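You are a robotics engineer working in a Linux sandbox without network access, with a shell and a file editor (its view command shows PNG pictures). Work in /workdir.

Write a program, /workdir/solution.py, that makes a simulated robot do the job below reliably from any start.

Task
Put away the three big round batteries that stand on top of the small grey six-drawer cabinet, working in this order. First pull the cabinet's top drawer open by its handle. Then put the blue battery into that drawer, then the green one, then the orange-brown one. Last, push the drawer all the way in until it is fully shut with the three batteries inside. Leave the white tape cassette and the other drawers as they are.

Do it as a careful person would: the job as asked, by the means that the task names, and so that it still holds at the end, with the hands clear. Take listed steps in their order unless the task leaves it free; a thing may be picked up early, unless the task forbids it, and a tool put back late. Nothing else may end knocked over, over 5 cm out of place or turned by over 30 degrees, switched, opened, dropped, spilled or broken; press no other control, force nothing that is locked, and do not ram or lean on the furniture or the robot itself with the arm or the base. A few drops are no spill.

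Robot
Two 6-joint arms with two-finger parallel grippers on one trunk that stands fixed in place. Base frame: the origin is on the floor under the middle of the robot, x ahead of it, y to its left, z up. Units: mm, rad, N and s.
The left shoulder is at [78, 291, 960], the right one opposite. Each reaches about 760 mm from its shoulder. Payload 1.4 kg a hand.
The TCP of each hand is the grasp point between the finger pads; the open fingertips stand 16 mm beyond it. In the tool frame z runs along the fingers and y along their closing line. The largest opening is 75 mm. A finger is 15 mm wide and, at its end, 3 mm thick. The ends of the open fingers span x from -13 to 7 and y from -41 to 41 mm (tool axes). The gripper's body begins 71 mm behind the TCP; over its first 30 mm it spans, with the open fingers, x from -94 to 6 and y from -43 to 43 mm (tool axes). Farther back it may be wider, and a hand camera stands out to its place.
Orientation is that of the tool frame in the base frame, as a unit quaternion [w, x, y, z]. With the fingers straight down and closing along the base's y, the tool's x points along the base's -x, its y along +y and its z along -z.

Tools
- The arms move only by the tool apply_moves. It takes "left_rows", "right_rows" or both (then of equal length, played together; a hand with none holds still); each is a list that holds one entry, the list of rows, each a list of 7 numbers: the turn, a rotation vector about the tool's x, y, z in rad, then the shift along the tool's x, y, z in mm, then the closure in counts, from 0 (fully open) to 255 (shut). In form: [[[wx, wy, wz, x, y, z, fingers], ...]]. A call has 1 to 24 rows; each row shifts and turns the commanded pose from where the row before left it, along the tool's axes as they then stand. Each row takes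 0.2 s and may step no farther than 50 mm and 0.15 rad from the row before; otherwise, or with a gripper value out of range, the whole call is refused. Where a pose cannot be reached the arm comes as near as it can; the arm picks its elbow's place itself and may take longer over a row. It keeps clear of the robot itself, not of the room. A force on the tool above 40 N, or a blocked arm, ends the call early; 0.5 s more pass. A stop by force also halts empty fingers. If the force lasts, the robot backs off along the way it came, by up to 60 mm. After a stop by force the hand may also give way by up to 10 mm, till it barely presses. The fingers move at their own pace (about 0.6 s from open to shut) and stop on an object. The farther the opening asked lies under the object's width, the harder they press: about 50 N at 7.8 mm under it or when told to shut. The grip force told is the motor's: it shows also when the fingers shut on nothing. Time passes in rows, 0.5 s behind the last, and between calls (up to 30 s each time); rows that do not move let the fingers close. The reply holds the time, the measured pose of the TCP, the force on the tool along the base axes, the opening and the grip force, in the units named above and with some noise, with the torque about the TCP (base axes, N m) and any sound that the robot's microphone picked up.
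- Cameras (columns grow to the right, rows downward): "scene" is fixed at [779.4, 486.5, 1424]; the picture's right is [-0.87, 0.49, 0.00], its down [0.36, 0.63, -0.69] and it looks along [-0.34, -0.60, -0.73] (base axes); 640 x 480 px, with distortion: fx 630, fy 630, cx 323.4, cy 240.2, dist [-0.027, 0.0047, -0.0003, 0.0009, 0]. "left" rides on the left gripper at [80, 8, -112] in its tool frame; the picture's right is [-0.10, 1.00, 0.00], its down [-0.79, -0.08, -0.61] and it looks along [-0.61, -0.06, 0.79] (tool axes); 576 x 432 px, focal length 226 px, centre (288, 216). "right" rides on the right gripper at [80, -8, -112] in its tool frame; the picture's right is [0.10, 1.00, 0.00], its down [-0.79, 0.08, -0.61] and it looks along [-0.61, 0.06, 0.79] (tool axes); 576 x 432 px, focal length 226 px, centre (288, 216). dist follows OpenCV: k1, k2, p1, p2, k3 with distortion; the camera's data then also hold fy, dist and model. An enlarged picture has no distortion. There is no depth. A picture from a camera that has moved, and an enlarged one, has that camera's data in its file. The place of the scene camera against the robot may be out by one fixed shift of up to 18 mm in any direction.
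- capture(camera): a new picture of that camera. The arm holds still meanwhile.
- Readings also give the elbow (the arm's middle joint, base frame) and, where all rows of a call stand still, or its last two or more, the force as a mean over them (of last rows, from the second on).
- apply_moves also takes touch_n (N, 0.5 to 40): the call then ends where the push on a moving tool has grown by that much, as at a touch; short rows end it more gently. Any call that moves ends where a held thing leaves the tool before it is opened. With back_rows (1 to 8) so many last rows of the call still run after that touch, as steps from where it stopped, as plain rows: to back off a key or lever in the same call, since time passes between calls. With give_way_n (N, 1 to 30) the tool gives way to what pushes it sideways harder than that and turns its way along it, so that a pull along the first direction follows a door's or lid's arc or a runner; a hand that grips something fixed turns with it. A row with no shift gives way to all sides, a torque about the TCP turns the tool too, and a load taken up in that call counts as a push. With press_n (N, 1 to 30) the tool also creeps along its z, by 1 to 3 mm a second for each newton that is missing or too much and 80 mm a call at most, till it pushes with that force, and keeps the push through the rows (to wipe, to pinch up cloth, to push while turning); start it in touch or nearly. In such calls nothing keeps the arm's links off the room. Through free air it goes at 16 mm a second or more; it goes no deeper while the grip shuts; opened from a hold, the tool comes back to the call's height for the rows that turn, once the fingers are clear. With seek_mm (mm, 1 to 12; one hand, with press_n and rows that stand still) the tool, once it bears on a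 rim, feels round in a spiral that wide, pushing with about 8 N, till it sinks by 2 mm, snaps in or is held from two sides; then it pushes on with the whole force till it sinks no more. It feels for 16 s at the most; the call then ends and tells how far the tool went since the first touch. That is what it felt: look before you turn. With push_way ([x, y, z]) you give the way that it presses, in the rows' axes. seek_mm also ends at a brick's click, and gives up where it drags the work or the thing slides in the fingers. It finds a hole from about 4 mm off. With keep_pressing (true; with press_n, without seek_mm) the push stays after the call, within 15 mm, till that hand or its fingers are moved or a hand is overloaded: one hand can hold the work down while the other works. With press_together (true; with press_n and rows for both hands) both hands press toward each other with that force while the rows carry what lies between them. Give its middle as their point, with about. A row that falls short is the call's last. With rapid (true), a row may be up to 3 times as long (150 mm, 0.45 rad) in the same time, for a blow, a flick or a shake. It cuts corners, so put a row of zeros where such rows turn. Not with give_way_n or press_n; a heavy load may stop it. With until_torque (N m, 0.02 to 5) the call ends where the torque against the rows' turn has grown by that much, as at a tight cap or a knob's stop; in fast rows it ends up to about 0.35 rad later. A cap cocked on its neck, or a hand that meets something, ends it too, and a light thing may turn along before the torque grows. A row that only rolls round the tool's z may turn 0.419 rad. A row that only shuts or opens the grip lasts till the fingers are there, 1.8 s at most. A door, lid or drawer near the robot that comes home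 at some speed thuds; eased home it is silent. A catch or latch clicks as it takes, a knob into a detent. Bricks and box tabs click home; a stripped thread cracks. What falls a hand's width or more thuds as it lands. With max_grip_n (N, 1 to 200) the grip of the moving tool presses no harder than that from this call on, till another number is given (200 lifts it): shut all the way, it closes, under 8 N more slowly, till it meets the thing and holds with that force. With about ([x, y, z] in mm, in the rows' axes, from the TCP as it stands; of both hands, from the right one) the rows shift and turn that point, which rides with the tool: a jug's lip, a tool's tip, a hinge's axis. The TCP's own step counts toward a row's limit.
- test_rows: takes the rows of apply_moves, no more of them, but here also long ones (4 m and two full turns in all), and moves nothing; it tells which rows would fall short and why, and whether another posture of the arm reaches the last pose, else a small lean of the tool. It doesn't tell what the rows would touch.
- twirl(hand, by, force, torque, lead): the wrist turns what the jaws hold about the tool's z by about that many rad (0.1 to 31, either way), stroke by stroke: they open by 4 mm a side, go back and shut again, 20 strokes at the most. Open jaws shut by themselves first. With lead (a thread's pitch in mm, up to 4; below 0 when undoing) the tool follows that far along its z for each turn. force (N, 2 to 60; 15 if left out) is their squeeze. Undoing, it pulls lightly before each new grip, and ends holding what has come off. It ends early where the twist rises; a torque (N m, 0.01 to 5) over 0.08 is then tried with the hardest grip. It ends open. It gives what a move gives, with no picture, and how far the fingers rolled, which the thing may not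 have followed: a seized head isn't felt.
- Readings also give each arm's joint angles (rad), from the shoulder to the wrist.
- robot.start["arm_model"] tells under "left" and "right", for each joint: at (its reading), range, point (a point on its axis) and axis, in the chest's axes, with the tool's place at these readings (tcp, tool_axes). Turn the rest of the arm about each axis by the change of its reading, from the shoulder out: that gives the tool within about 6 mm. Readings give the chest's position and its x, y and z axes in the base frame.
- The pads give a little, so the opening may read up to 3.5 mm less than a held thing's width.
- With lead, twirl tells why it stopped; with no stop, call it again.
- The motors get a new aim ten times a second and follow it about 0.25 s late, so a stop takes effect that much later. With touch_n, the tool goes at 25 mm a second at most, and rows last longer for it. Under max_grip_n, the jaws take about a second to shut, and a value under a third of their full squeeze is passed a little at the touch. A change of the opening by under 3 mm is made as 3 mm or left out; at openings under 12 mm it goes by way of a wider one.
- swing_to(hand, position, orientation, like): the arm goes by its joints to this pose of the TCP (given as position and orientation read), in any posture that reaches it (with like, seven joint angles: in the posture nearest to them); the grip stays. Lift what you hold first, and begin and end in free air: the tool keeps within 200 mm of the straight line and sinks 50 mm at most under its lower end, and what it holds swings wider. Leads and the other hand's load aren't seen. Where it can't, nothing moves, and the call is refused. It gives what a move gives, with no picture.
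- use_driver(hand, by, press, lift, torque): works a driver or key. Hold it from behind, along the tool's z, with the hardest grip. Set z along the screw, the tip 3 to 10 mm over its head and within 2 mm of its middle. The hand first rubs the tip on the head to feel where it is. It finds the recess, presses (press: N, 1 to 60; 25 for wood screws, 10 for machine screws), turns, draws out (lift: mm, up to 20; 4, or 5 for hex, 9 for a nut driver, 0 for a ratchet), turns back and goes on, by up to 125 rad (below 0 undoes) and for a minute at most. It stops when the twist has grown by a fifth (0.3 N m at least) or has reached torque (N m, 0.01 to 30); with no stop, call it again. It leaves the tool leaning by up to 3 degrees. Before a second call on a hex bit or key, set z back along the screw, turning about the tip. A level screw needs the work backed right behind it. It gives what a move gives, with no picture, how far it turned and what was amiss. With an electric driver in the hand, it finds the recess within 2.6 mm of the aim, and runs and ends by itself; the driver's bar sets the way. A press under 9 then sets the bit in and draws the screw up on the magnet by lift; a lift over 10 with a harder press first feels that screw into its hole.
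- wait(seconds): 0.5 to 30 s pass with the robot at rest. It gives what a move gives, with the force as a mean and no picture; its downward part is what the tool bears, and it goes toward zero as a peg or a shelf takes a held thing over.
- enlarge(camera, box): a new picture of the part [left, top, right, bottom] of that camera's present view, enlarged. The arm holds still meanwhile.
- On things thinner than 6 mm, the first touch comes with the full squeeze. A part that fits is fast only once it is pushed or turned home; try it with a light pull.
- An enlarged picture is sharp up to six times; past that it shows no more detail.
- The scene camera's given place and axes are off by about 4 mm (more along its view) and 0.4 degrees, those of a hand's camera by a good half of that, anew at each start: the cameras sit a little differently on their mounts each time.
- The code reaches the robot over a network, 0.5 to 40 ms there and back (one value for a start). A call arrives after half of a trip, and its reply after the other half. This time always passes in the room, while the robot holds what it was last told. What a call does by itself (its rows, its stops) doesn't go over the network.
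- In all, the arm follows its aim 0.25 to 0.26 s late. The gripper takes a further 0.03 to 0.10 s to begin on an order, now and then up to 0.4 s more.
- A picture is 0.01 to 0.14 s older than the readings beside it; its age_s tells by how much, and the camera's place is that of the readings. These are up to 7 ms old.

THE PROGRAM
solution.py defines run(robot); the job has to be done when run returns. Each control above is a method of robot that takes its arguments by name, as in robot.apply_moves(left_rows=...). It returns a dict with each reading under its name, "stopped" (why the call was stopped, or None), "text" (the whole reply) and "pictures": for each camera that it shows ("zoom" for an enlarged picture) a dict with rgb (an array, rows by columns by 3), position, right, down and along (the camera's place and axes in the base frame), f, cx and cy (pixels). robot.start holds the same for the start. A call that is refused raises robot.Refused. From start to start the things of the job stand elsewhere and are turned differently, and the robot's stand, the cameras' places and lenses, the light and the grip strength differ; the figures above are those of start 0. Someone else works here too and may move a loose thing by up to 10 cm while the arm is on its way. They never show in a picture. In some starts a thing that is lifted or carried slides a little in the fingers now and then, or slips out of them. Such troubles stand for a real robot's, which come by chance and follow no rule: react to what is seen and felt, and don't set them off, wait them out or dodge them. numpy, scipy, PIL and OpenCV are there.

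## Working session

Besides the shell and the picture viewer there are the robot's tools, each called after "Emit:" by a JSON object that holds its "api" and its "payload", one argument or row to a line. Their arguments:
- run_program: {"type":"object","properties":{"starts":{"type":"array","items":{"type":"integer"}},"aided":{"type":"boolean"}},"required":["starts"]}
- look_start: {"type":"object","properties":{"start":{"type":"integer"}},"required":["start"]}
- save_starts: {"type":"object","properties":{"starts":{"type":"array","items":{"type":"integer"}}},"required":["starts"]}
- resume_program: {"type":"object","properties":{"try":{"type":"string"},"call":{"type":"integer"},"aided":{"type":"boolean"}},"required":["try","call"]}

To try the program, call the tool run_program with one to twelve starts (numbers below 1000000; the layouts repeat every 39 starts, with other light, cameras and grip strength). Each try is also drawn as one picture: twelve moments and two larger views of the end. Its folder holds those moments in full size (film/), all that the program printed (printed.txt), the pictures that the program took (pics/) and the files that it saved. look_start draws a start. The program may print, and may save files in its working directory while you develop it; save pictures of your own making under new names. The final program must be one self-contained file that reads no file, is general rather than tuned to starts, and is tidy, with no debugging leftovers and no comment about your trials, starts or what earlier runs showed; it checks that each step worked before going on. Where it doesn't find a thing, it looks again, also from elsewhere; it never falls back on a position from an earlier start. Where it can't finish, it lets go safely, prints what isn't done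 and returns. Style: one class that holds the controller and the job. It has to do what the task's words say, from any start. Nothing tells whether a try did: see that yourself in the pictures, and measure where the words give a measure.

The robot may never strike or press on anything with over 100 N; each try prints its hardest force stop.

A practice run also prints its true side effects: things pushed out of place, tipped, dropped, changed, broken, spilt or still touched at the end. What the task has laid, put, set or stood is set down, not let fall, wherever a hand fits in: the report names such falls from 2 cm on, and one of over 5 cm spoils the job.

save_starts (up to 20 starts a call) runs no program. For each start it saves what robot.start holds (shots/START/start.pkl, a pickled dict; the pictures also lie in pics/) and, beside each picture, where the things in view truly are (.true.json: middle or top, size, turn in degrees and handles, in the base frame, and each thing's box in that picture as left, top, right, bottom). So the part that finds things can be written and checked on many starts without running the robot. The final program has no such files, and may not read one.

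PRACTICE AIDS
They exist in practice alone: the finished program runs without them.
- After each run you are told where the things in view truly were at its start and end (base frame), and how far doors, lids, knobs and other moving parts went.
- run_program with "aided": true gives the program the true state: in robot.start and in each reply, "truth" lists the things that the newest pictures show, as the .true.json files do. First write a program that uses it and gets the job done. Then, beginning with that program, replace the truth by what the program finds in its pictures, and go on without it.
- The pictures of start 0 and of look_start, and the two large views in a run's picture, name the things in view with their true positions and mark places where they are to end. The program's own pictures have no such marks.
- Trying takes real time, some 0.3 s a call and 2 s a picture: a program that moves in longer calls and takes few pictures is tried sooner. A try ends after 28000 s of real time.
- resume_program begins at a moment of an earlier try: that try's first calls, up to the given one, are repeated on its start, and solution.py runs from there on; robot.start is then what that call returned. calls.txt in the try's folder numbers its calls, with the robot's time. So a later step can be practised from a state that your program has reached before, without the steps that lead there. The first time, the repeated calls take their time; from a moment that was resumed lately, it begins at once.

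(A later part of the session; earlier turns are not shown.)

Emit:
{"api": "run_program", "payload": {
  "starts": [211,212,213,214,215,216,217,218,219,220,221,222],
  "aided": true
}}

```text
start 211: the program ran to its end; ended at 534 s after 437 calls; force stops 0; side effects: none; picture: runs/060_start211/film.png
truly, at the start (base frame, mm): top manuals cabinet drawer middle [648.0, -170.0, 537.0], slid to 0.0 (shut 0.0, open 315.0); d cell middle [716.0, -147.0, 650.0], turned 177.0 degrees; d cell middle [783.0, -166.0, 650.0], turned 167.0 degrees; d cell middle [770.0, -97.0, 650.0], turned 155.0 degrees; furnace service switch middle [425.0, 398.0, 780.0], turned to 50.0 degrees (shut 0.0, open 50.0)
truly, at the end (base frame, mm): top manuals cabinet drawer middle [648.0, -170.0, 537.0], slid to 0.0 (shut 0.0, open 315.0); d cell middle [630.0, -143.0, 545.0], turned -139.0 degrees; dehumidifier power button middle [562.0, -615.0, 920.0], slid to -0.0 (shut 0.0, open 4.0); furnace service switch middle [425.0, 398.0, 780.0], turned to 50.0 degrees (shut 0.0, open 50.0); furnace burner door middle [248.0, 443.0, 1160.0], turned to 0.0 degrees (shut 0.0, open 100.0)
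truly, parts that move: top manuals cabinet drawer slides from 0 (shut) to 315 (open) mm: 0 at the start, 0 to 219.5 on the way, 0 at the end; furnace service switch turns from 0 (shut) to 50 (open) degrees: 50 at the start, 50 to 50 on the way, 50 at the end; furnace burner door turns from 0 (shut) to 100 (open) degrees: 0 at the start, 0 to 0 on the way, 0 at the end; dehumidifier power button slides from 0 (shut) to 4 (open) mm: -0 at the start, -0 to -0 on the way, -0 at the end; second manuals cabinet drawer slides from 0 (shut) to 315 (open) mm: 0 at the start, 0 to 0 on the way, 0 at the end; third manuals cabinet drawer slides from 0 (shut) to 315 (open) mm: 0 at the start, 0 to 0 on the way, 0 at the end; fourth manuals cabinet drawer slides from 0 (shut) to 315 (open) mm: 0 at the start, 0 to 0 on the way, 0 at the end; fifth manuals cabinet drawer slides from 0 (shut) to 315 (open) mm: 0 at the start, 0 to 0 on the way, 0 at the end
Done: open the top drawer.
Done: put the blue battery in.
Done: put the green battery in.
Done: put the orange-brown battery in.
Done: shut the drawer.

start 212: the program ran to its end; ended at 231 s after 182 calls; force stops 0; side effects: none; picture: runs/060_start212/film.png
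truly, at the start (base frame, mm): top manuals cabinet drawer middle [698.0, -20.0, 537.0], slid to 0.0 (shut 0.0, open 315.0); d cell middle [609.0, -74.0, 650.0], turned -66.0 degrees; d cell middle [732.0, -100.0, 650.0], turned 74.0 degrees; d cell middle [624.0, 51.0, 650.0], turned 23.0 degrees; dehumidifier power button middle [612.0, -465.0, 920.0], slid to -0.0 (shut 0.0, open 4.0)
truly, at the end (base frame, mm): top manuals cabinet drawer middle [698.0, -20.0, 537.0], slid to 0.0 (shut 0.0, open 315.0); d cell middle [780.0, -55.0, 545.0], turned -80.0 degrees; d cell middle [706.0, -30.0, 545.0], turned 132.0 degrees; d cell middle [705.0, 19.0, 545.0], turned -38.0 degrees; dehumidifier power button middle [612.0, -465.0, 920.0], slid to -0.0 (shut 0.0, open 4.0); humidity dial middle [605.0, -670.0, 912.0], turned to 70.0 degrees (shut 0.0, open 140.0); furnace burner door middle [298.0, 593.0, 1160.0], turned to 0.0 degrees (shut 0.0, open 100.0)
truly, parts that move: top manuals cabinet drawer slides from 0 (shut) to 315 (open) mm: 0 at the start, 0 to 239.4 on the way, 0 at the end; dehumidifier power button slides from 0 (shut) to 4 (open) mm: -0 at the start, -0 to -0 on the way, -0 at the end; furnace service switch turns from 0 (shut) to 50 (open) degrees: 50 at the start, 50 to 50 on the way, 50 at the end; furnace burner door turns from 0 (shut) to 100 (open) degrees: 0 at the start, 0 to 0 on the way, 0 at the end; humidity dial turns from 0 (shut) to 140 (open) degrees: 70 at the start, 70 to 70 on the way, 70 at the end; second manuals cabinet drawer slides from 0 (shut) to 315 (open) mm: 0 at the start, 0 to 0 on the way, 0 at the end; third manuals cabinet drawer slides from 0 (shut) to 315 (open) mm: 0 at the start, 0 to 0 on the way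, 0 at the end; fourth manuals cabinet drawer slides from 0 (shut) to 315 (open) mm: 0 at the start, 0 to 0 on the way, 0 at the end
Done: open the top drawer.
Done: put the blue battery in.
Done: put the green battery in.
Done: put the orange-brown battery in.
Done: shut the drawer.

start 213: the program ran to its end; ended at 278 s after 227 calls; force stops 0; side effects: none; picture: runs/060_start213/film.png
truly, at the start (base frame, mm): top manuals cabinet drawer middle [598.0, -120.0, 537.0], slid to 0.0 (shut 0.0, open 315.0); d cell middle [592.0, -79.0, 650.0], turned 54.0 degrees; d cell middle [707.0, 2.0, 650.0], turned -141.0 degrees; d cell middle [563.0, 5.0, 650.0], turned -93.0 degrees; furnace service switch middle [375.0, 448.0, 780.0], turned to 50.0 degrees (shut 0.0, open 50.0)
truly, at the end (base frame, mm): top manuals cabinet drawer middle [598.0, -120.0, 537.0], slid to 0.0 (shut 0.0, open 315.0); d cell middle [579.0, -62.0, 545.0], turned 114.0 degrees; d cell middle [598.0, -129.0, 545.0], turned -82.0 degrees; d cell middle [556.0, -130.0, 545.0], turned -118.0 degrees; furnace service switch middle [375.0, 448.0, 780.0], turned to 50.0 degrees (shut 0.0, open 50.0); furnace burner door middle [198.0, 493.0, 1160.0], turned to 0.0 degrees (shut 0.0, open 100.0)
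truly, parts that move: top manuals cabinet drawer slides from 0 (shut) to 315 (open) mm: 0 at the start, 0 to 177.2 on the way, 0 at the end; furnace service switch turns from 0 (shut) to 50 (open) degrees: 50 at the start, 50 to 50 on the way, 50 at the end; second manuals cabinet drawer slides from 0 (shut) to 315 (open) mm: 0 at the start, 0 to 0 on the way, 0 at the end; third manuals cabinet drawer slides from 0 (shut) to 315 (open) mm: 0 at the start, 0 to 0 on the way, 0 at the end; fourth manuals cabinet drawer slides from 0 (shut) to 315 (open) mm: 0 at the start, 0 to 0 on the way, 0 at the end; fifth manuals cabinet drawer slides from 0 (shut) to 315 (open) mm: 0 at the start, 0 to 0 on the way, 0 at the end; furnace burner door turns from 0 (shut) to 100 (open) degrees: 0 at the start, 0 to 0 on the way, 0 at the end
Done: open the top drawer.
Done: put the blue battery in.
An attempt was broken off: the right arm was stopped: stopped in row 5 (right hand): the held thing left the tool; the commanded pose is now the measured one.
Done: put the green battery in.
Done: put the orange-brown battery in.
Done: shut the drawer.

start 214: the program ran to its end; ended at 578 s after 469 calls; force stops 0; side effects: none; picture: runs/060_start214/film.png
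truly, at the start (base frame, mm): top manuals cabinet drawer middle [698.0, -20.0, 537.0], slid to 0.0 (shut 0.0, open 315.0); d cell middle [757.0, -75.0, 650.0], turned -73.0 degrees; d cell middle [664.0, -126.0, 650.0], turned -136.0 degrees; d cell middle [662.0, -45.0, 650.0], turned -52.0 degrees; dehumidifier power button middle [612.0, -465.0, 920.0], slid to -0.0 (shut 0.0, open 4.0)
truly, at the end (base frame, mm): top manuals cabinet drawer middle [698.0, -20.0, 537.0], slid to 0.0 (shut 0.0, open 315.0); d cell middle [772.0, -51.0, 545.0], turned -99.0 degrees; d cell middle [702.0, -27.0, 545.0], turned -127.0 degrees; d cell middle [702.0, 18.0, 545.0], turned -132.0 degrees; dehumidifier power button middle [612.0, -465.0, 920.0], slid to -0.0 (shut 0.0, open 4.0); furnace service switch middle [475.0, 548.0, 780.0], turned to 50.0 degrees (shut 0.0, open 50.0); humidity dial middle [605.0, -670.0, 912.0], turned to 70.0 degrees (shut 0.0, open 140.0); furnace burner door middle [298.0, 593.0, 1160.0], turned to 0.0 degrees (shut 0.0, open 100.0)
truly, parts that move: top manuals cabinet drawer slides from 0 (shut) to 315 (open) mm: 0 at the start, 0 to 244.4 on the way, 0 at the end; dehumidifier power button slides from 0 (shut) to 4 (open) mm: -0 at the start, -0 to -0 on the way, -0 at the end; furnace burner door turns from 0 (shut) to 100 (open) degrees: 0 at the start, 0 to 0 on the way, 0 at the end; second manuals cabinet drawer slides from 0 (shut) to 315 (open) mm: 0 at the start, 0 to 0 on the way, 0 at the end; third manuals cabinet drawer slides from 0 (shut) to 315 (open) mm: 0 at the start, 0 to 0 on the way, 0 at the end; fourth manuals cabinet drawer slides from 0 (shut) to 315 (open) mm: 0 at the start, 0 to 0 on the way, 0 at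 the end; fifth manuals cabinet drawer slides from 0 (shut) to 315 (open) mm: 0 at the start, 0 to 0 on the way, 0 at the end; furnace service switch turns from 0 (shut) to 50 (open) degrees: 50 at the start, 50 to 50 on the way, 50 at the end
Done: open the top drawer.
Done: put the blue battery in.
Done: put the green battery in.
Done: put the orange-brown battery in.
Done: shut the drawer.

start 215: the program ran to its end; ended at 233 s after 184 calls; force stops 0; side effects: none; picture: runs/060_start215/film.png
truly, at the start (base frame, mm): top manuals cabinet drawer middle [648.0, -70.0, 537.0], slid to 0.0 (shut 0.0, open 315.0); d cell middle [671.0, -103.0, 650.0], turned 98.0 degrees; d cell middle [721.0, -44.0, 650.0], turned 35.0 degrees; d cell middle [594.0, -40.0, 650.0], turned -30.0 degrees; dehumidifier power button middle [562.0, -515.0, 920.0], slid to -0.0 (shut 0.0, open 4.0)
truly, at the end (base frame, mm): top manuals cabinet drawer middle [648.0, -70.0, 537.0], slid to 0.0 (shut 0.0, open 315.0); d cell middle [656.0, -107.0, 545.0], turned 98.0 degrees; d cell middle [653.0, -11.0, 545.0], turned 35.0 degrees; dehumidifier power button middle [562.0, -515.0, 920.0], slid to -0.0 (shut 0.0, open 4.0); furnace service switch middle [425.0, 498.0, 780.0], turned to 50.0 degrees (shut 0.0, open 50.0); humidity dial middle [555.0, -720.0, 912.0], turned to 70.0 degrees (shut 0.0, open 140.0); furnace burner door middle [248.0, 543.0, 1160.0], turned to 0.0 degrees (shut 0.0, open 100.0)
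truly, parts that move: top manuals cabinet drawer slides from 0 (shut) to 315 (open) mm: 0 at the start, 0 to 215.7 on the way, 0 at the end; dehumidifier power button slides from 0 (shut) to 4 (open) mm: -0 at the start, -0 to -0 on the way, -0 at the end; furnace burner door turns from 0 (shut) to 100 (open) degrees: 0 at the start, 0 to 0 on the way, 0 at the end; humidity dial turns from 0 (shut) to 140 (open) degrees: 70 at the start, 70 to 70 on the way, 70 at the end; second manuals cabinet drawer slides from 0 (shut) to 315 (open) mm: 0 at the start, 0 to 0 on the way, 0 at the end; third manuals cabinet drawer slides from 0 (shut) to 315 (open) mm: 0 at the start, 0 to 0 on the way, 0 at the end; fourth manuals cabinet drawer slides from 0 (shut) to 315 (open) mm: 0 at the start, 0 to 0 on the way, 0 at the end; fifth manuals cabinet drawer slides from 0 (shut) to 315 (open) mm: 0 at the start, 0 to 0 on the way, 0 at the end
Done: open the top drawer.
An attempt was broken off: the right arm was stopped: stopped in row 5 (right hand): the held thing left the tool; the commanded pose is now the measured one.
Done: put the blue battery in.
Done: put the green battery in.
Done: put the orange-brown battery in.
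Done: shut the drawer.

start 216: the program ran to its end; ended at 199 s after 154 calls; force stops 0; side effects: none; picture: runs/060_start216/film.png
truly, at the start (base frame, mm): top manuals cabinet drawer middle [698.0, -20.0, 537.0], slid to 0.0 (shut 0.0, open 315.0); d cell middle [647.0, -122.0, 650.0], turned -38.0 degrees; d cell middle [655.0, -34.0, 650.0], turned 165.0 degrees; d cell middle [727.0, 96.0, 650.0], turned 65.0 degrees; dehumidifier power button middle [612.0, -465.0, 920.0], slid to -0.0 (shut 0.0, open 4.0)
truly, at the end (base frame, mm): top manuals cabinet drawer middle [697.0, -20.0, 537.0], slid to 0.1 (shut 0.0, open 315.0); d cell middle [770.0, 58.0, 531.0], turned 103.0 degrees; dehumidifier power button middle [612.0, -465.0, 920.0], slid to -0.0 (shut 0.0, open 4.0); furnace service switch middle [475.0, 548.0, 780.0], turned to 50.0 degrees (shut 0.0, open 50.0); furnace burner door middle [298.0, 593.0, 1160.0], turned to 0.0 degrees (shut 0.0, open 100.0)
truly, parts that move: top manuals cabinet drawer slides from 0 (shut) to 315 (open) mm: 0 at the start, 0 to 244 on the way, 0.1 at the end; dehumidifier power button slides from 0 (shut) to 4 (open) mm: -0 at the start, -0 to -0 on the way, -0 at the end; furnace burner door turns from 0 (shut) to 100 (open) degrees: 0 at the start, 0 to 0 on the way, 0 at the end; second manuals cabinet drawer slides from 0 (shut) to 315 (open) mm: 0 at the start, 0 to 0 on the way, 0 at the end; third manuals cabinet drawer slides from 0 (shut) to 315 (open) mm: 0 at the start, 0 to 0 on the way, 0 at the end; fourth manuals cabinet drawer slides from 0 (shut) to 315 (open) mm: 0 at the start, 0 to 0 on the way, 0 at the end; fifth manuals cabinet drawer slides from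 0 (shut) to 315 (open) mm: 0 at the start, 0 to 0 on the way, 0 at the end; furnace service switch turns from 0 (shut) to 50 (open) degrees: 50 at the start, 50 to 50 on the way, 50 at the end
Done: open the top drawer.
An attempt was broken off: the right arm was stopped: stopped in row 10 (right hand): the held thing left the tool; the commanded pose is now the measured one.
Done: put the blue battery in.
Done: put the green battery in.
An attempt was broken off: the left arm was stopped: stopped in row 14 (left hand): the held thing left the tool; the commanded pose is now the measured one.
Done: put the orange-brown battery in.
Done: shut the drawer.

start 217: the program ran to its end; ended at 221 s after 176 calls; force stops 0; side effects: none; picture: runs/060_start217/film.png
truly, at the start (base frame, mm): top manuals cabinet drawer middle [648.0, -20.0, 537.0], slid to 0.0 (shut 0.0, open 315.0); d cell middle [559.0, -60.0, 650.0], turned 110.0 degrees; d cell middle [732.0, -142.0, 650.0], turned 28.0 degrees; d cell middle [655.0, -39.0, 650.0], turned 114.0 degrees; dehumidifier power button middle [562.0, -465.0, 920.0], slid to -0.0 (shut 0.0, open 4.0)
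truly, at the end (base frame, mm): top manuals cabinet drawer middle [648.0, -20.0, 537.0], slid to 0.0 (shut 0.0, open 315.0); d cell middle [658.0, -88.0, 545.0], turned 176.0 degrees; d cell middle [668.0, 14.0, 545.0], turned 93.0 degrees; d cell middle [671.0, -19.0, 531.0], turned -82.0 degrees; dehumidifier power button middle [562.0, -465.0, 920.0], slid to -0.0 (shut 0.0, open 4.0); furnace burner door middle [248.0, 593.0, 1160.0], turned to 0.0 degrees (shut 0.0, open 100.0)
truly, parts that move: top manuals cabinet drawer slides from 0 (shut) to 315 (open) mm: 0 at the start, 0 to 216.4 on the way, 0 at the end; dehumidifier power button slides from 0 (shut) to 4 (open) mm: -0 at the start, -0 to -0 on the way, -0 at the end; furnace burner door turns from 0 (shut) to 100 (open) degrees: 0 at the start, 0 to 0 on the way, 0 at the end; second manuals cabinet drawer slides from 0 (shut) to 315 (open) mm: 0 at the start, 0 to 0 on the way, 0 at the end; third manuals cabinet drawer slides from 0 (shut) to 315 (open) mm: 0 at the start, 0 to 0 on the way, 0 at the end; fourth manuals cabinet drawer slides from 0 (shut) to 315 (open) mm: 0 at the start, 0 to 0 on the way, 0 at the end; fifth manuals cabinet drawer slides from 0 (shut) to 315 (open) mm: 0 at the start, 0 to 0 on the way, 0 at the end; furnace service switch turns from 0 (shut) to 50 (open) degrees: 50 at the start, 50 to 50 on the way, 50 at the end
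Done: open the top drawer.
Done: put the blue battery in.
Done: put the green battery in.
An attempt was broken off: the right arm was stopped: stopped in row 13 (right hand): the held thing left the tool; the commanded pose is now the measured one.
Done: put the orange-brown battery in.
Done: shut the drawer.

start 218: the program ran to its end; ended at 264 s after 209 calls; force stops 0; side effects: none; picture: runs/060_start218/film.png
truly, at the start (base frame, mm): top manuals cabinet drawer middle [648.0, -20.0, 537.0], slid to 0.0 (shut 0.0, open 315.0); d cell middle [705.0, -108.0, 650.0], turned 66.0 degrees; d cell middle [629.0, -57.0, 650.0], turned 39.0 degrees; d cell middle [721.0, 73.0, 650.0], turned -125.0 degrees; dehumidifier power button middle [562.0, -465.0, 920.0], slid to -0.0 (shut 0.0, open 4.0)
truly, at the end (base frame, mm): top manuals cabinet drawer middle [648.0, -20.0, 537.0], slid to 0.0 (shut 0.0, open 315.0); d cell middle [675.0, -24.0, 545.0], turned 153.0 degrees; top manuals cabinet drawer inside top [721.0, -20.0, 516.0], turned -90.0 degrees; d cell middle [716.0, -51.0, 545.0], turned -137.0 degrees; dehumidifier power button middle [562.0, -465.0, 920.0], slid to -0.0 (shut 0.0, open 4.0); humidity dial middle [555.0, -670.0, 912.0], turned to 70.0 degrees (shut 0.0, open 140.0); furnace burner door middle [248.0, 593.0, 1160.0], turned to 0.0 degrees (shut 0.0, open 100.0)
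truly, parts that move: top manuals cabinet drawer slides from 0 (shut) to 315 (open) mm: 0 at the start, 0 to 219.3 on the way, 0 at the end; dehumidifier power button slides from 0 (shut) to 4 (open) mm: -0 at the start, -0 to -0 on the way, -0 at the end; furnace burner door turns from 0 (shut) to 100 (open) degrees: 0 at the start, 0 to 0 on the way, 0 at the end; second manuals cabinet drawer slides from 0 (shut) to 315 (open) mm: 0 at the start, 0 to 0 on the way, 0 at the end; third manuals cabinet drawer slides from 0 (shut) to 315 (open) mm: 0 at the start, 0 to 0 on the way, 0 at the end; fourth manuals cabinet drawer slides from 0 (shut) to 315 (open) mm: 0 at the start, 0 to 0 on the way, 0 at the end; fifth manuals cabinet drawer slides from 0 (shut) to 315 (open) mm: 0 at the start, 0 to 0 on the way, 0 at the end; furnace service switch turns from 0 (shut) to 50 (open) degrees: 50 at the start, 50 to 50 on the way, 50 at the end
Done: open the top drawer.
Done: put the blue battery in.
Done: put the green battery in.
Done: put the orange-brown battery in.
Done: shut the drawer.

start 219: the program ran to its end; ended at 225 s after 179 calls; force stops 0; side effects: none; picture: runs/060_start219/film.png
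truly, at the start (base frame, mm): top manuals cabinet drawer middle [648.0, -20.0, 537.0], slid to 0.0 (shut 0.0, open 315.0); d cell middle [549.0, -136.0, 650.0], turned 179.0 degrees; d cell middle [616.0, -7.0, 650.0], turned 86.0 degrees; d cell middle [554.0, -32.0, 650.0], turned -42.0 degrees; dehumidifier power button middle [562.0, -465.0, 920.0], slid to -0.0 (shut 0.0, open 4.0)
truly, at the end (base frame, mm): top manuals cabinet drawer middle [648.0, -20.0, 537.0], slid to 0.0 (shut 0.0, open 315.0); d cell middle [676.0, -73.0, 545.0], turned -116.0 degrees; d cell middle [622.0, -59.0, 545.0], turned -82.0 degrees; dehumidifier power button middle [562.0, -465.0, 920.0], slid to -0.0 (shut 0.0, open 4.0); furnace service switch middle [425.0, 548.0, 780.0], turned to 50.0 degrees (shut 0.0, open 50.0); furnace burner door middle [248.0, 593.0, 1160.0], turned to 0.0 degrees (shut 0.0, open 100.0)
truly, parts that move: top manuals cabinet drawer slides from 0 (shut) to 315 (open) mm: 0 at the start, 0 to 226 on the way, 0 at the end; dehumidifier power button slides from 0 (shut) to 4 (open) mm: -0 at the start, -0 to -0 on the way, -0 at the end; second manuals cabinet drawer slides from 0 (shut) to 315 (open) mm: 0 at the start, 0 to 0 on the way, 0 at the end; third manuals cabinet drawer slides from 0 (shut) to 315 (open) mm: 0 at the start, 0 to 0 on the way, 0 at the end; fourth manuals cabinet drawer slides from 0 (shut) to 315 (open) mm: 0 at the start, 0 to 0 on the way, 0 at the end; fifth manuals cabinet drawer slides from 0 (shut) to 315 (open) mm: 0 at the start, 0 to 0 on the way, 0 at the end; furnace service switch turns from 0 (shut) to 50 (open) degrees: 50 at the start, 50 to 50 on the way, 50 at the end; furnace burner door turns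 from 0 (shut) to 100 (open) degrees: 0 at the start, 0 to 0 on the way, 0 at the end
Done: open the top drawer.
Done: put the blue battery in.
Done: put the green battery in.
Done: put the orange-brown battery in.
Done: shut the drawer.

start 220: the program ran to its end; ended at 238 s after 182 calls; force stops 0; side effects: none; picture: runs/060_start220/film.png
truly, at the start (base frame, mm): top manuals cabinet drawer middle [698.0, 30.0, 537.0], slid to 0.0 (shut 0.0, open 315.0); d cell middle [674.0, 12.0, 650.0], turned -162.0 degrees; d cell middle [705.0, 132.0, 650.0], turned 23.0 degrees; d cell middle [639.0, 82.0, 650.0], turned -112.0 degrees; dehumidifier power button middle [612.0, -415.0, 920.0], slid to -0.0 (shut 0.0, open 4.0)
truly, at the end (base frame, mm): top manuals cabinet drawer middle [698.0, 30.0, 537.0], slid to 0.0 (shut 0.0, open 315.0); d cell middle [753.0, 78.0, 545.0], turned -160.0 degrees; d cell middle [768.0, -18.0, 545.0], turned -17.0 degrees; d cell middle [688.0, -5.0, 545.0], turned -100.0 degrees; dehumidifier power button middle [612.0, -415.0, 920.0], slid to -0.0 (shut 0.0, open 4.0); furnace burner door middle [298.0, 643.0, 1160.0], turned to 0.0 degrees (shut 0.0, open 100.0)
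truly, parts that move: top manuals cabinet drawer slides from 0 (shut) to 315 (open) mm: 0 at the start, 0 to 236.4 on the way, 0 at the end; dehumidifier power button slides from 0 (shut) to 4 (open) mm: -0 at the start, -0 to -0 on the way, -0 at the end; furnace service switch turns from 0 (shut) to 50 (open) degrees: 50 at the start, 50 to 50 on the way, 50 at the end; second manuals cabinet drawer slides from 0 (shut) to 315 (open) mm: 0 at the start, 0 to 0 on the way, 0 at the end; third manuals cabinet drawer slides from 0 (shut) to 315 (open) mm: 0 at the start, 0 to 0 on the way, 0 at the end; fourth manuals cabinet drawer slides from 0 (shut) to 315 (open) mm: 0 at the start, 0 to 0 on the way, 0 at the end; fifth manuals cabinet drawer slides from 0 (shut) to 315 (open) mm: 0 at the start, 0 to 0 on the way, 0 at the end; furnace burner door turns from 0 (shut) to 100 (open) degrees: 0 at the start, 0 to 0 on the way, 0 at the end
Done: open the top drawer.
Done: put the blue battery in.
Done: put the green battery in.
Done: put the orange-brown battery in.
Done: shut the drawer.

start 221: the program ran to its end; ended at 228 s after 184 calls; force stops 0; side effects: none; picture: runs/060_start221/film.png
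truly, at the start (base frame, mm): top manuals cabinet drawer middle [507.0, 338.0, 537.0], slid to 0.0 (shut 0.0, open 315.0); d cell middle [633.0, 329.0, 650.0], turned 18.0 degrees; d cell middle [713.0, 385.0, 650.0], turned 8.0 degrees; d cell middle [489.0, 376.0, 650.0], turned -89.0 degrees
truly, at the end (base frame, mm): top manuals cabinet drawer middle [507.0, 338.0, 537.0], slid to 0.0 (shut 0.0, open 315.0); d cell middle [512.0, 405.0, 545.0], turned -32.0 degrees; d cell middle [603.0, 361.0, 545.0], turned 12.0 degrees; d cell middle [535.0, 282.0, 545.0], turned -138.0 degrees; furnace service switch middle [-52.0, 582.0, 780.0], turned to 50.0 degrees (shut 0.0, open 50.0); dehumidifier power button middle [761.0, -38.0, 920.0], slid to -0.0 (shut 0.0, open 4.0)
truly, parts that move: top manuals cabinet drawer slides from 0 (shut) to 315 (open) mm: 0 at the start, 0 to 246.2 on the way, 0 at the end; furnace service switch turns from 0 (shut) to 50 (open) degrees: 50 at the start, 50 to 50 on the way, 50 at the end; dehumidifier power button slides from 0 (shut) to 4 (open) mm: -0 at the start, -0 to -0 on the way, -0 at the end; second manuals cabinet drawer slides from 0 (shut) to 315 (open) mm: 0 at the start, 0 to 0 on the way, 0 at the end; third manuals cabinet drawer slides from 0 (shut) to 315 (open) mm: 0 at the start, 0 to 0 on the way, 0 at the end; fourth manuals cabinet drawer slides from 0 (shut) to 315 (open) mm: 0 at the start, 0 to 0 on the way, 0 at the end; fifth manuals cabinet drawer slides from 0 (shut) to 315 (open) mm: 0 at the start, 0 to 0 on the way, 0 at the end
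Done: open the top drawer.
Done: put the blue battery in.
Done: put the green battery in.
Done: put the orange-brown battery in.
Done: shut the drawer.

start 222: the program ran to its end; ended at 262 s after 209 calls; force stops 0; side effects: none; picture: runs/060_start222/film.png
truly, at the start (base frame, mm): top manuals cabinet drawer middle [648.0, -70.0, 537.0], slid to 0.0 (shut 0.0, open 315.0); d cell middle [601.0, -124.0, 650.0], turned -123.0 degrees; d cell middle [746.0, -110.0, 650.0], turned -141.0 degrees; d cell middle [558.0, 1.0, 650.0], turned 83.0 degrees; dehumidifier power button middle [562.0, -515.0, 920.0], slid to -0.0 (shut 0.0, open 4.0)
truly, at the end (base frame, mm): top manuals cabinet drawer middle [648.0, -70.0, 537.0], slid to 0.0 (shut 0.0, open 315.0); d cell middle [691.0, -23.0, 545.0], turned -111.0 degrees; d cell middle [637.0, -37.0, 545.0], turned 80.0 degrees; dehumidifier power button middle [562.0, -515.0, 920.0], slid to -0.0 (shut 0.0, open 4.0); furnace service switch middle [425.0, 498.0, 780.0], turned to 50.0 degrees (shut 0.0, open 50.0); furnace burner door middle [248.0, 543.0, 1160.0], turned to 0.0 degrees (shut 0.0, open 100.0)
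truly, parts that move: top manuals cabinet drawer slides from 0 (shut) to 315 (open) mm: 0 at the start, 0 to 220 on the way, 0 at the end; dehumidifier power button slides from 0 (shut) to 4 (open) mm: -0 at the start, -0 to -0 on the way, -0 at the end; furnace burner door turns from 0 (shut) to 100 (open) degrees: 0 at the start, 0 to 0 on the way, 0 at the end; second manuals cabinet drawer slides from 0 (shut) to 315 (open) mm: 0 at the start, 0 to 0 on the way, 0 at the end; third manuals cabinet drawer slides from 0 (shut) to 315 (open) mm: 0 at the start, 0 to 0 on the way, 0 at the end; fourth manuals cabinet drawer slides from 0 (shut) to 315 (open) mm: 0 at the start, 0 to 0 on the way, 0 at the end; fifth manuals cabinet drawer slides from 0 (shut) to 315 (open) mm: 0 at the start, 0 to 0 on the way, 0 at the end; furnace service switch turns from 0 (shut) to 50 (open) degrees: 50 at the start, 50 to 50 on the way, 50 at the end
Done: open the top drawer.
Done: put the blue battery in.
Done: put the green battery in.
Done: put the orange-brown battery in.
Done: shut the drawer.
```

```bash
cd /workdir; python3 chk.py 060 | cut -c1-500
```

```text
060_start211 | OK | ['r59:30.2', 'r73b7nS:30.8', 'r54S:30.4', 'r54S:30.4', 'r18:30.2', 'r66b13S:32.3', 'r18:32.1'] | weak2 F23 catch22/6 | 174:g moved (207, -8, 650)->(209, -7, 660) | 175:g moved (209, -7, 660)->(192, -11, 668) | 206:g moved (35, -95, 650)->(20, -97, 729) | 207:g moved (20, -97, 729)->(21, -97, 748) | 210:g tilt (196, 102, 739, 52) | 211:g moved (196, 102, 739)->(197, 101, 701) | 217:g moved (197, 101, 701)->(205, 106, 717) | 223:g moved (205, 106, 717)->(214, 114, 687) | 224:g 
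060_start212 | OK | ['r32:32.3', 'r63b10:31.4', 'l38:32.4'] | weak1 F21 catch19/5
060_start213 | OK | ['r25:31.4', 'r66b13S:31.1', 'r59:30.5', 'r32:31.1'] | weak1 F26 catch25/6 | 128:g moved (226, 122, 652)->(211, 116, 667) | 131:move<put<stow stopped in row 5 (right hand): the held thing left the tool; the comma | 131:still_held False
060_start214 | OK | ['r49:31.4', 'l63b10:30.5', 'l63b10:32.2', 'l63b10:30.7', 'l69b9S:30.7', 'l54:30.7', 'r59:30.7', 'l38:32.4'] | weak1 F25 catch22/5 | 44:plan_borrow None | 81:plan_borrow None | 117:plan_borrow None | 136:g moved (38, -99, 650)->(34, -100, 736) | 139:g tilt (150, -106, 733, 66) | 140:g moved (150, -106, 733)->(148, -106, 708) | 153:g tilt (143, -109, 711, 36) | 161:g tilt (26, -109, 732, 3) | 178:plan_borrow None | 194:g moved (36, -98, 650)->(24, -102, 730) | 195:g moved (24,
060_start215 | OK | ['r44:32.1', 'r63b10:30.6', 'r32:32.1'] | weak1 F24 catch23/5 | 72:move<put<stow heard: thud stopped in row 5 (right hand): the held thing left the too | 72:b tilt (-34, -9, 531, 90) | 72:still_held False
060_start216 | OK | ['r38:32.2', 'r49:32.2', 'l63b10:32.2'] | weak1 F21 catch18/4 | 64:move<put<stow stopped in row 10 (right hand): the held thing left the tool; the comm | 64:b tilt (-10, -43, 531, 90) | 64:still_held False | 125:move<put<stow stopped in row 14 (left hand): the held thing left the tool; the comma | 125:o tilt (-54, 78, 531, 90) | 125:still_held False
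060_start217 | OK | ['r25:32.3', 'r63b10:31.5', 'r44:32.3'] | weak1 F16 catch16/4 | 104:g tilt (-76, 40, 646, 14) | 119:g tilt (-69, 22, 545, 0) | 146:move<put<stow heard: thud stopped in row 13 (right hand): the held thing left the to | 146:o tilt (-77, 1, 531, 90) | 146:still_held False
060_start218 | OK | ['r59:30.3', 'l49:31.1', 'l63b10:31.1'] | weak1 F23 catch22/7 | 100:g moved (99, -37, 650)->(101, 13, 650)
060_start219 | OK | ['r18:31.2', 'r44:32.1', 'r25:30.3'] | weak1 F14 catch14/4
060_start220 | OK | ['r59:30.4', 'l54:30.4', 'l38:32.5'] | weak1 F18 catch15/3
060_start221 | OK | ['l38:31.7', 'l54:32.5', 'l18:32.2'] | weak2 F27 catch27/7
060_start222 | OK | ['r25:32.4', 'r66b15S:30.1', 'r32:31.3'] | weak1 F24 catch23/6 | 128:g moved (213, -42, 650)->(202, -45, 672)
```

```bash
cd /workdir; for b in $(ls runs | cut -c1-3 | uniq | tail -32); do n=$(ls -d runs/${b}_* | wc -l); s=$(grep -c "left the tool" runs/${b}_*/trace.txt -H 2>/dev/null | grep -v ":0" | sed 's/.*start//; s/.trace.txt//' | tr '\n' ' '); echo "$b $n $s"; done; grep -h "left the tool" runs/0[3-6]*/trace.txt | cut -c1-130
```

```text
029 1 
030 1 
031 1 
032 1 
033 1 
034 1 
035 8 
036 1 
037 1 
038 1 
039 1 
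040 9 27:1 30:1 
041 6 40:2 
042 2 
043 3 
044 2 
045 3 
046 4 40:1 
047 1 
048 4 79:1 
049 12 46:1 47:1 55:1 
050 2 
051 6 59:1 61:1 
052 2 
053 12 
054 12 133:1 
055 2 89:1 
056 2 
057 3 128:1 
058 9 55:1 
059 12 162:1 202:1 
060 12 213:1 215:1 216:2 217:1 
106 121.8 r 14 bend_wrist<pick_stretched<pick<stow [238.1 -32.4 696.4] F [ 5  2 -3] w 0.0 stopped in row 11 (right hand): the held
96 119.5 l 7 shift<put<stow [138.4 111.4 704. ] F [-2  1  0] w 0.0 stopped in row 6 (left hand): the held thing left the tool; the
72 88.1 r 14 bend_wrist<pick_stretched<pick<stow [ 208.9 -126.5  698.9] F [2 0 0] w 23.8 stopped in row 10 (right hand): the held 
101 127.1 r 14 bend_wrist<pick_stretched<pick<stow [ 215.5 -121.9  715. ] F [ 2 -1 -1] w 23.1 stopped in row 14 (right hand): the 
99 127.5 r 22 move<put<stow [-12.6 -38.6 683.5] F [-1 -1  0] w 0.0 stopped in row 14 (right hand): the held thing left the tool; t
139 176.3 r 7 shift<put<stow [ 34.9  -0.4 701.9] F [0 0 1] w 0.0 stopped in row 7 (right hand): the held thing left the tool; the 
73 87.2 r 18 move<put<stow [ 64.2 -33.8 687.7] F [0 1 0] w 0.0 stopped in row 8 (right hand): the held thing left the tool; the co
92 121.9 r 7 shift<put<stow [ 44.8   2.4 710. ] F [-1 -1  0] w 0.0 stopped in row 6 (right hand): the held thing left the tool; th
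135 159.9 r 11 shift<pick_stretched<pick<stow [243.7   3.4 727.6] F [ 5  1 -4] w 0.0 stopped in row 9 (right hand): the held thing
69 79.8 r 11 move<stow [131.1 -38.9 681.4] F [ 4  1 -3] w 0.0 stopped in row 8 (right hand): the held thing left the tool; the com
71 79.8 r 14 move<put<stow [-27.2 -51.1 683.7] F [1 0 0] w 0.0 heard: thud stopped in row 6 (right hand): the held thing left the 
204 243.7 r 4 grip<shut_on<pick_stretched<pick<stow [235.8  69.7 692.5] F [-2  0  3] w 28.8 stopped in row 4 (right hand): the hel
151 183.6 r 16 move<put<stow [-84.3  47.1 675.8] F [ 0  0 -1] w 0.0 heard: thud stopped in row 13 (right hand): the held thing lef
139 179.5 r 16 move<put<stow [-61.4  22.1 679.4] F [1 0 0] w 0.0 heard: thud stopped in row 11 (right hand): the held thing left t
73 84.8 r 7 shift<lift<put<stow [178.3  21.6 701.2] F [-2 -1  0] w 0.0 stopped in row 7 (right hand): the held thing left the tool
143 177.6 r 11 move<put<stow [-29.8 -22.4 682.3] F [0 0 1] w 0.0 stopped in row 8 (right hand): the held thing left the tool; the 
116 137.4 r 17 move<put<stow [-62.8   4.  683.9] F [0 0 0] w 0.0 stopped in row 10 (right hand): the held thing left the tool; the
131 151.5 r 24 move<put<stow [197.  107.3 693.2] F [-1 -1  0] w 0.0 stopped in row 5 (right hand): the held thing left the tool; t
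72 88.9 r 7 move<put<stow [-71.8 -48.1 695.3] F [1 0 0] w 0.0 heard: thud stopped in row 5 (right hand): the held thing left the t
64 82.3 r 17 move<put<stow [-31.6 -17.6 681. ] F [0 0 1] w 0.0 stopped in row 10 (right hand): the held thing left the tool; the c
125 159.1 l 20 move<put<stow [-62.   52.7 687.8] F [0 0 0] w 0.0 stopped in row 14 (left hand): the held thing left the tool; the 
146 179.6 r 21 move<put<stow [-32.2  16.1 680.5] F [0 0 0] w 0.0 heard: thud stopped in row 13 (right hand): the held thing left t
```

```bash
cd /workdir; for r in 060_start211 060_start214; do echo == $r; grep  "SWEEP\|plan_borrow r\|plan_borrow l\|plan_pick\|still_held F\|close_look F\|left the tool\|stopped\|out of reach\|plan_carry\|grip<shut_on" runs/$r/trace.txt | cut -c1-150 ; done
```

```text
== 060_start211
  > plan_pick right [186.3  23.4 664.9] az 9 tilt 59 bite 16 open 75 room 26 lim [2.3] b m139 0.2s
  > plan_pick right [189.7  21.7 665.3] az 9 tilt 59 bite 16 open 75 room 24 lim [4.4] b m139 0.2s
72 83.8 r 4 grip<shut_on<pick<stow [187.1  20.8 661.3] F [-5  0  1] w 30.2
  > plan_carry [-71.7 -14.5 556.5] az 66 tilt 57 via [ 53.9   1.7 682.9] cell [-70. -14. 546.] 0.0s
  > plan_pick right [243.7   3.2 684.7] az 13 tilt 73 bite 7 open 58 room 0 lim [5.6] g m60 0.0s
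  > plan_pick right [244.    0.7 684.7] az 13 tilt 73 bite 7 open 58 room 0 lim [3.2] g m54 0.0s
140 161.2 r 4 grip<shut_on<pinch<reach_out<pick<stow [241.1   0.2 681.6] F [-5 -1  1] w 45.0
141 163.3 r 4 grip<shut_on<pinch<reach_out<pick<stow [240.3   0.  680. ] F [-5  0  1] w 30.8
  > plan_pick right [206.4  -4.9 665. ] az 10 tilt 59 bite 16 open 75 room 13 lim [4.8] g m117 0.1s
  > plan_pick right [208.5  -7.1 665.4] az 4 tilt 54 bite 16 open 75 room 0 lim [2.6] g m110 0.1s
173 208.6 r 4 grip<shut_on<pinch<reach_out<pick<stow [210.3  -7.6 662.6] F [7 2 0] w 30.4
  > plan_carry [  36.1 -102.   662.1] az -47 tilt 55 via [117.  -58.1 684.5] cell [  32. -100.  650.] 0.1s
  > plan_borrow right [ 28.7 -92.3 682.4] az -36 tilt 25 g for o m61 0.3s
  > plan_borrow right [ 29.1 -92.5 681.8] az -36 tilt 25 g for o m62 0.2s
205 248.8 r 4 grip<shut_on<pick<stow [ 32.4 -92.3 681.3] F [-3  0  3] w 30.4
  > hover SWEEP [203.7 120.6 686.6] az 17 tilt 71 roll -60 {'length': -84.0, 'past': 13.34} 2.0s
  > plan_carry [ 32.4 -98.5 681.1] az -47 tilt 32 via [ 22.7 -95.2 704.9] cell [  32. -100.  650.] 0.0s
  > plan_pick right [ 33.4 -95.1 664.7] az -0 tilt 18 bite 16 open 75 room 60 lim [3.9] g m143 0.3s
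  > plan_pick right [ 33.6 -95.5 664. ] az -0 tilt 18 bite 16 open 75 room 57 lim [2.3] g m143 0.2s
286 349.9 r 4 grip<shut_on<pick<stow [ 33.8 -95.7 664.1] F [-5  0  0] w 30.2
  > plan_carry [-126.4  -40.9  559.6] az 54 tilt 20 via [-32.4 -21.3 686.4] cell [-126.  -42.  546.] 0.1s
  > plan_pick right [231.6  12.8 675.5] az 11 tilt 66 bite 13 open 75 room 0 lim [3.] o m84 0.1s
  > plan_pick right [231.7  12.1 675.5] az 11 tilt 66 bite 13 open 75 room 0 lim [2.9] o m84 0.1s
354 423.9 r 4 grip<shut_on<pinch<reach_out<pick<stow [228.4  11.5 667.3] F [2 1 0] w 32.3
  > plan_carry [  27.9 -101.9  667. ] az 43 tilt 68 via [123.7 -47.4 690. ] cell [  32. -100.  650.] 0.1s
  > plan_pick right [ 39.1 -99.5 664.7] az -1 tilt 18 bite 16 open 75 room 54 lim [2.3] o m143 0.3s
  > plan_pick right [ 39.1 -99.7 664. ] az -1 tilt 18 bite 16 open 75 room 52 lim [2.3] o m143 0.3s
394 475.1 r 4 grip<shut_on<pick<stow [ 37.6 -99.7 663.8] F [2 1 0] w 32.1
  > plan_carry [-127.9   27.5  558.9] az 54 tilt 20 via [-46.9 -36.3 685.9] cell [-126.   28.  546.] 0.1s
== 060_start214
  > plan_borrow right [  76.3 -107.5  677.8] az 16 tilt 44 g for b m45 0.1s
  > plan_pick right [  83.7 -105.4  664.8] az 12 tilt 54 bite 16 open 75 room 25 lim [9.5] g m140 0.3s
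  > plan_pick right [ 82.  -24.1 664.8] az 13 tilt 59 bite 16 open 58 room 10 lim [9.2] o m131 0.5s
  > plan_pick right [  85.4 -105.7  665.6] az 12 tilt 49 bite 16 open 75 room 21 lim [7.] g m141 0.3s
58 75.4 r 4 grip<shut_on<pick<stow [  86.2 -105.7  665.9] F [-6 -2  2] w 31.4
  > plan_carry [ 32.4 -99.1 665.5] az -22 tilt 49 via [  53.4 -103.9  688.2] cell [  32. -100.  650.] 0.0s
  > plan_borrow right [  31.6 -100.3  681.8] az 18 tilt 32 g for b m49 0.3s
  > plan_pick left [ 76.9 -21.1 670.5] az -30 tilt 63 bite 10 open 75 room 16 lim [2.3] o m129 0.5s
  > plan_pick left [ 79.1 -23.8 670.9] az -30 tilt 63 bite 10 open 75 room 16 lim [2.5] o m129 0.2s
95 121.8 l 4 grip<shut_on<pick<stow [ 79.9 -25.2 671.6] F [-1  1  2] w 30.5
  > plan_carry [ 28.  101.4 670.8] az -52 tilt 62 via [ 48.9  40.6 693.4] cell [ 32. 100. 650.] 0.0s
  > plan_borrow right [  30.8 -101.5  681.6] az 18 tilt 32 g for b m59 0.3s
  > plan_borrow right [  32.4 -100.8  680.9] az 18 tilt 32 g for b m58 0.2s
135 170.2 r 4 grip<shut_on<pick<stow [  29.4 -101.5  679.7] F [5 1 1] w 32.2
  > plan_carry [  23.7 -100.2  677.9] az 8 tilt 32 via [  22.5 -102.6  701.5] cell [  32. -100.  650.] 0.0s
  > plan_borrow right [  27.4 -100.7  681.6] az 18 tilt 32 g for b m57 0.3s
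  > plan_borrow right [  29.1 -100.1  681. ] az 18 tilt 32 g for b m57 0.3s
193 234.4 r 4 grip<shut_on<pick<stow [  27.5 -100.4  677.3] F [4 1 0] w 30.7
  > hover SWEEP [ 150.9 -109.6  680.4] az -7 tilt 66 roll 105 {'length': 120.0, 'past': 8.27} 1.0s
  > plan_carry None 0.0s
  > plan_pick left [129.   34.  678.7] az -9 tilt 69 bite 8 open 75 room 0 lim [2.3] b m68 0.0s
  > plan_pick left [129.4  33.1 678.7] az -9 tilt 69 bite 9 open 75 room 0 lim [2.3] b m71 0.0s
293 364.4 l 4 grip<shut_on<pinch<reach_out<pick<stow [129.2  34.9 680. ] F [0 0 0] w 45.1
294 366.7 l 4 grip<shut_on<pinch<reach_out<pick<stow [130.1  33.9 681.9] F [-1  0  0] w 30.7
  > plan_pick left [ 92.6  57.3 664.8] az -19 tilt 54 bite 16 open 75 room 17 lim [2.3] b m124 0.2s
  > plan_pick left [ 95.5  55.6 664.4] az -3 tilt 54 bite 16 open 75 room 8 lim [2.3] b m126 0.2s
  > plan_pick left [ 94.5  56.6 664.5] az -19 tilt 54 bite 16 open 75 room 18 lim [2.3] b m125 0.2s
  > plan_pick left [ 96.9  55.9 663.9] az -3 tilt 54 bite 16 open 75 room 7 lim [2.3] b m125 0.2s
  > plan_pick left [ 92.2  56.6 664.8] az -3 tilt 59 bite 16 open 75 room 20 lim [2.3] b m118 0.2s
  > plan_pick left [ 94.2  55.2 664.5] az -3 tilt 54 bite 16 open 75 room 9 lim [2.3] b m121 0.2s
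340 419.2 l 4 grip<shut_on<pick<stow [ 95.6  54.8 664.2] F [-7  3  3] w 30.7
  > plan_carry [-57.1 -29.4 560.8] az -27 tilt 52 via [ 40.3 -26.  687.3] cell [-56. -28. 546.] 0.1s
  > plan_pick right [ 48.4 -93.7 664.8] az 14 tilt 44 bite 16 open 75 room 30 lim [8.9] g m140 0.4s
  > plan_pick right [ 98.  -87.4 664.8] az 17 tilt 59 bite 16 open 75 room 20 lim [8.7] g m138 0.2s
  > plan_pick right [100.6 -86.2 665.5] az 13 tilt 59 bite 16 open 75 room 25 lim [6.7] g m138 0.2s
387 475.1 r 4 grip<shut_on<pick<stow [101.  -85.5 664.7] F [-5 -1  3] w 30.7
  > plan_carry [-126.7  -13.   560.1] az 73 tilt 57 via [-18.7 -51.1 686.5] cell [-126.  -14.  546.] 0.1s
  > plan_pick left [ 34.5  97.9 664.8] az -18 tilt 32 bite 16 open 75 room 17 lim [2.3] o m141 0.4s
  > plan_pick left [ 36.5  98.3 663.7] az -26 tilt 38 bite 16 open 75 room 37 lim [2.3] o m141 0.3s
421 516.3 l 4 grip<shut_on<pick<stow [ 38.8  97.2 664.8] F [-6  2  3] w 32.4
  > plan_carry [-128.    40.4  561.9] az -85 tilt 40 via [-31.9  25.1 688.9] cell [-126.   42.  546.] 0.1s
```

```bash
cd /workdir; f=runs/060_start214/trace.txt; a=$(grep -n "^136 " $f | cut -d: -f1); b=$(grep -n "^163 " $f | cut -d: -f1); sed -n "${a},${b}p" $f | grep -v "TRUTH" | cut -c1-150; echo ...;  a=$(grep -n "plan_carry None" $f | cut -d: -f1); sed -n "$((a-8)),$((a+22))p" $f | cut -c1-150; grep "TRUTH" $f | awk '$2>300' | cut -c1-130 | head -20
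```

```text
...
   TRUTH 235 {'slide': 244.4, 'cells': [(137, 34, 650, 0), (151, -16, 671, 76), (35, 99, 650, 0)]}
236 293.8 r 10 shift<reach_out<bring_nearer<stow [119.9 -24.6 713.2] F [ 6  2 -7] w 30.5
   TRUTH 236 {'slide': 244.4, 'cells': [(137, 34, 650, 0), (148, -17, 701, 76), (35, 99, 650, 0)]}
237 296.1 r 9 shift<lift<put<stow [124.6 -21.7 753.9] F [ 6  3 -6] w 30.5
   TRUTH 237 {'slide': 244.4, 'cells': [(137, 34, 650, 0), (151, -16, 741, 77), (35, 99, 650, 0)]}
239 301.1 r 22 move<travel<put<stow [  10.6 -105.9  763.9] F [-2 -2 -2] w 30.2
   TRUTH 239 {'slide': 244.4, 'cells': [(137, 34, 650, 0), (18, -105, 729, 2), (35, 99, 650, 0)]}
  > still_held True [ 4.9 -0.9 23.3] tilt -29.1 0.1s
  > plan_carry None 0.0s
241 302.7 r 5 move<set_down<put<stow [  23.7 -101.7  756.9] F [-4 -2 -1] w 30.2
   TRUTH 241 {'slide': 244.4, 'cells': [(137, 34, 650, 0), (31, -101, 722, 1), (35, 99, 650, 0)]}
242 304.0 r 4 settle<set_down<put<stow [ 28.3 -98.9 758.4] F [-1 -2 -1] w 30.2
   TRUTH 242 {'slide': 244.4, 'cells': [(137, 34, 650, 0), (35, -99, 723, 1), (35, 99, 650, 0)]}
243 305.3 r 4 settle<set_down<put<stow [ 27.4 -98.9 757.8] F [ 2  0 -1] w 30.2
   TRUTH 243 {'slide': 244.4, 'cells': [(137, 34, 650, 0), (35, -99, 722, 1), (35, 99, 650, 0)]}
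244 307.4 r 8 shift<set_down<put<stow [ 30.7 -98.6 701.9] F [-2 -1  0] w 30.2
   TRUTH 244 {'slide': 244.4, 'cells': [(137, 34, 650, 0), (38, -97, 667, 0), (35, 99, 650, 0)]}
  > still_held True [ 5.  -0.8 23.3] tilt -28.1 0.1s
246 308.8 r 4 settle<set_down<put<stow [ 29.3 -99.  688. ] F [-4 -2  1] w 30.2
   TRUTH 246 {'slide': 244.4, 'cells': [(137, 34, 650, 0), (36, -98, 654, 0), (35, 99, 650, 0)]}
247 310.6 r 6 shift<set_down<put<stow [ 31.3 -98.4 683.8] F [-7 -2  2] w 30.2
   TRUTH 247 {'slide': 244.4, 'cells': [(137, 34, 650, 0), (37, -98, 650, 0), (35, 99, 650, 0)]}
248 311.9 r 4 shift<set_down<put<stow [ 32.9 -97.9 684. ] F [-7 -2  4] w 30.2
   TRUTH 248 {'slide': 244.4, 'cells': [(137, 34, 650, 0), (39, -97, 650, 0), (35, 99, 650, 0)]}
249 313.2 r 4 shift<set_down<put<stow [ 35.  -97.1 684. ] F [-7 -3  5] w 30.2
   TRUTH 249 {'slide': 244.4, 'cells': [(137, 34, 650, 0), (41, -96, 650, 1), (35, 99, 650, 0)]}
250 314.5 r 4 shift<set_down<put<stow [ 38.4 -96.1 683.8] F [-5 -2  4] w 30.2
   TRUTH 250 {'slide': 244.4, 'cells': [(137, 34, 650, 0), (45, -95, 650, 2), (35, 99, 650, 0)]}
251 315.8 r 4 shift<set_down<put<stow [ 40.2 -95.6 683.7] F [-3 -2  6] w 30.2
   TRUTH 251 {'slide': 244.4, 'cells': [(137, 34, 650, 0), (47, -94, 650, 2), (35, 99, 650, 0)]}
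252 317.1 r 4 shift<set_down<put<stow [ 40.8 -95.4 683.6] F [-7 -2  8] w 30.2
   TRUTH {'slide': 0.0, 'cells': [(177, -55, 650, 0), (84, -106, 650, 0), (82, -25, 650, 0)]}
   TRUTH 340 {'slide': 244.4, 'cells': [(93, 60, 650, 1), (49, -94, 650, 0), (35, 99, 650, 0)]}
   TRUTH 341 {'slide': 244.4, 'cells': [(79, 67, 651, 3), (49, -94, 650, 0), (35, 99, 650, 0)]}
   TRUTH 342 {'slide': 244.4, 'cells': [(79, 67, 678, 3), (49, -94, 650, 0), (35, 99, 650, 0)]}
   TRUTH 345 {'slide': 244.4, 'cells': [(-70, -13, 658, 5), (49, -94, 650, 0), (35, 99, 650, 0)]}
   TRUTH 348 {'slide': 244.4, 'cells': [(-62, -21, 652, 1), (49, -94, 650, 0), (35, 99, 650, 0)]}
   TRUTH 349 {'slide': 244.4, 'cells': [(-55, -27, 657, 0), (49, -94, 650, 0), (35, 99, 650, 0)]}
   TRUTH 350 {'slide': 244.4, 'cells': [(-59, -25, 552, 1), (49, -94, 650, 0), (35, 99, 650, 0)]}
   TRUTH 352 {'slide': 244.4, 'cells': [(-52, -31, 556, 0), (49, -94, 650, 0), (35, 99, 650, 0)]}
   TRUTH 353 {'slide': 244.4, 'cells': [(-52, -32, 556, 1), (49, -94, 650, 0), (35, 99, 650, 0)]}
   TRUTH 354 {'slide': 244.4, 'cells': [(-55, -29, 554, 1), (49, -94, 650, 0), (35, 99, 650, 0)]}
   TRUTH 355 {'slide': 244.4, 'cells': [(-56, -28, 546, 1), (49, -94, 650, 0), (35, 99, 650, 0)]}
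   TRUTH 356 {'slide': 244.3, 'cells': [(-53, -30, 546, 1), (49, -94, 650, 0), (35, 99, 650, 0)]}
   TRUTH 357 {'slide': 244.3, 'cells': [(-53, -31, 545, 0), (49, -94, 650, 0), (35, 99, 650, 0)]}
   TRUTH 369 {'slide': 244.3, 'cells': [(-53, -31, 545, 0), (99, -87, 650, 0), (35, 99, 650, 0)]}
   TRUTH 387 {'slide': 244.3, 'cells': [(-53, -31, 545, 0), (99, -86, 650, 0), (35, 99, 650, 0)]}
   TRUTH 388 {'slide': 244.3, 'cells': [(-53, -31, 545, 0), (87, -90, 651, 3), (35, 99, 650, 0)]}
   TRUTH 389 {'slide': 244.3, 'cells': [(-53, -31, 545, 0), (87, -90, 678, 3), (35, 99, 650, 0)]}
   TRUTH 392 {'slide': 244.3, 'cells': [(-53, -31, 545, 0), (-134, -22, 662, 3), (35, 99, 650, 0)]}
   TRUTH 395 {'slide': 244.3, 'cells': [(-53, -31, 545, 0), (-128, -16, 658, 3), (35, 99, 650, 0)]}sed: -e expression #1, char 5: unexpected ','
```

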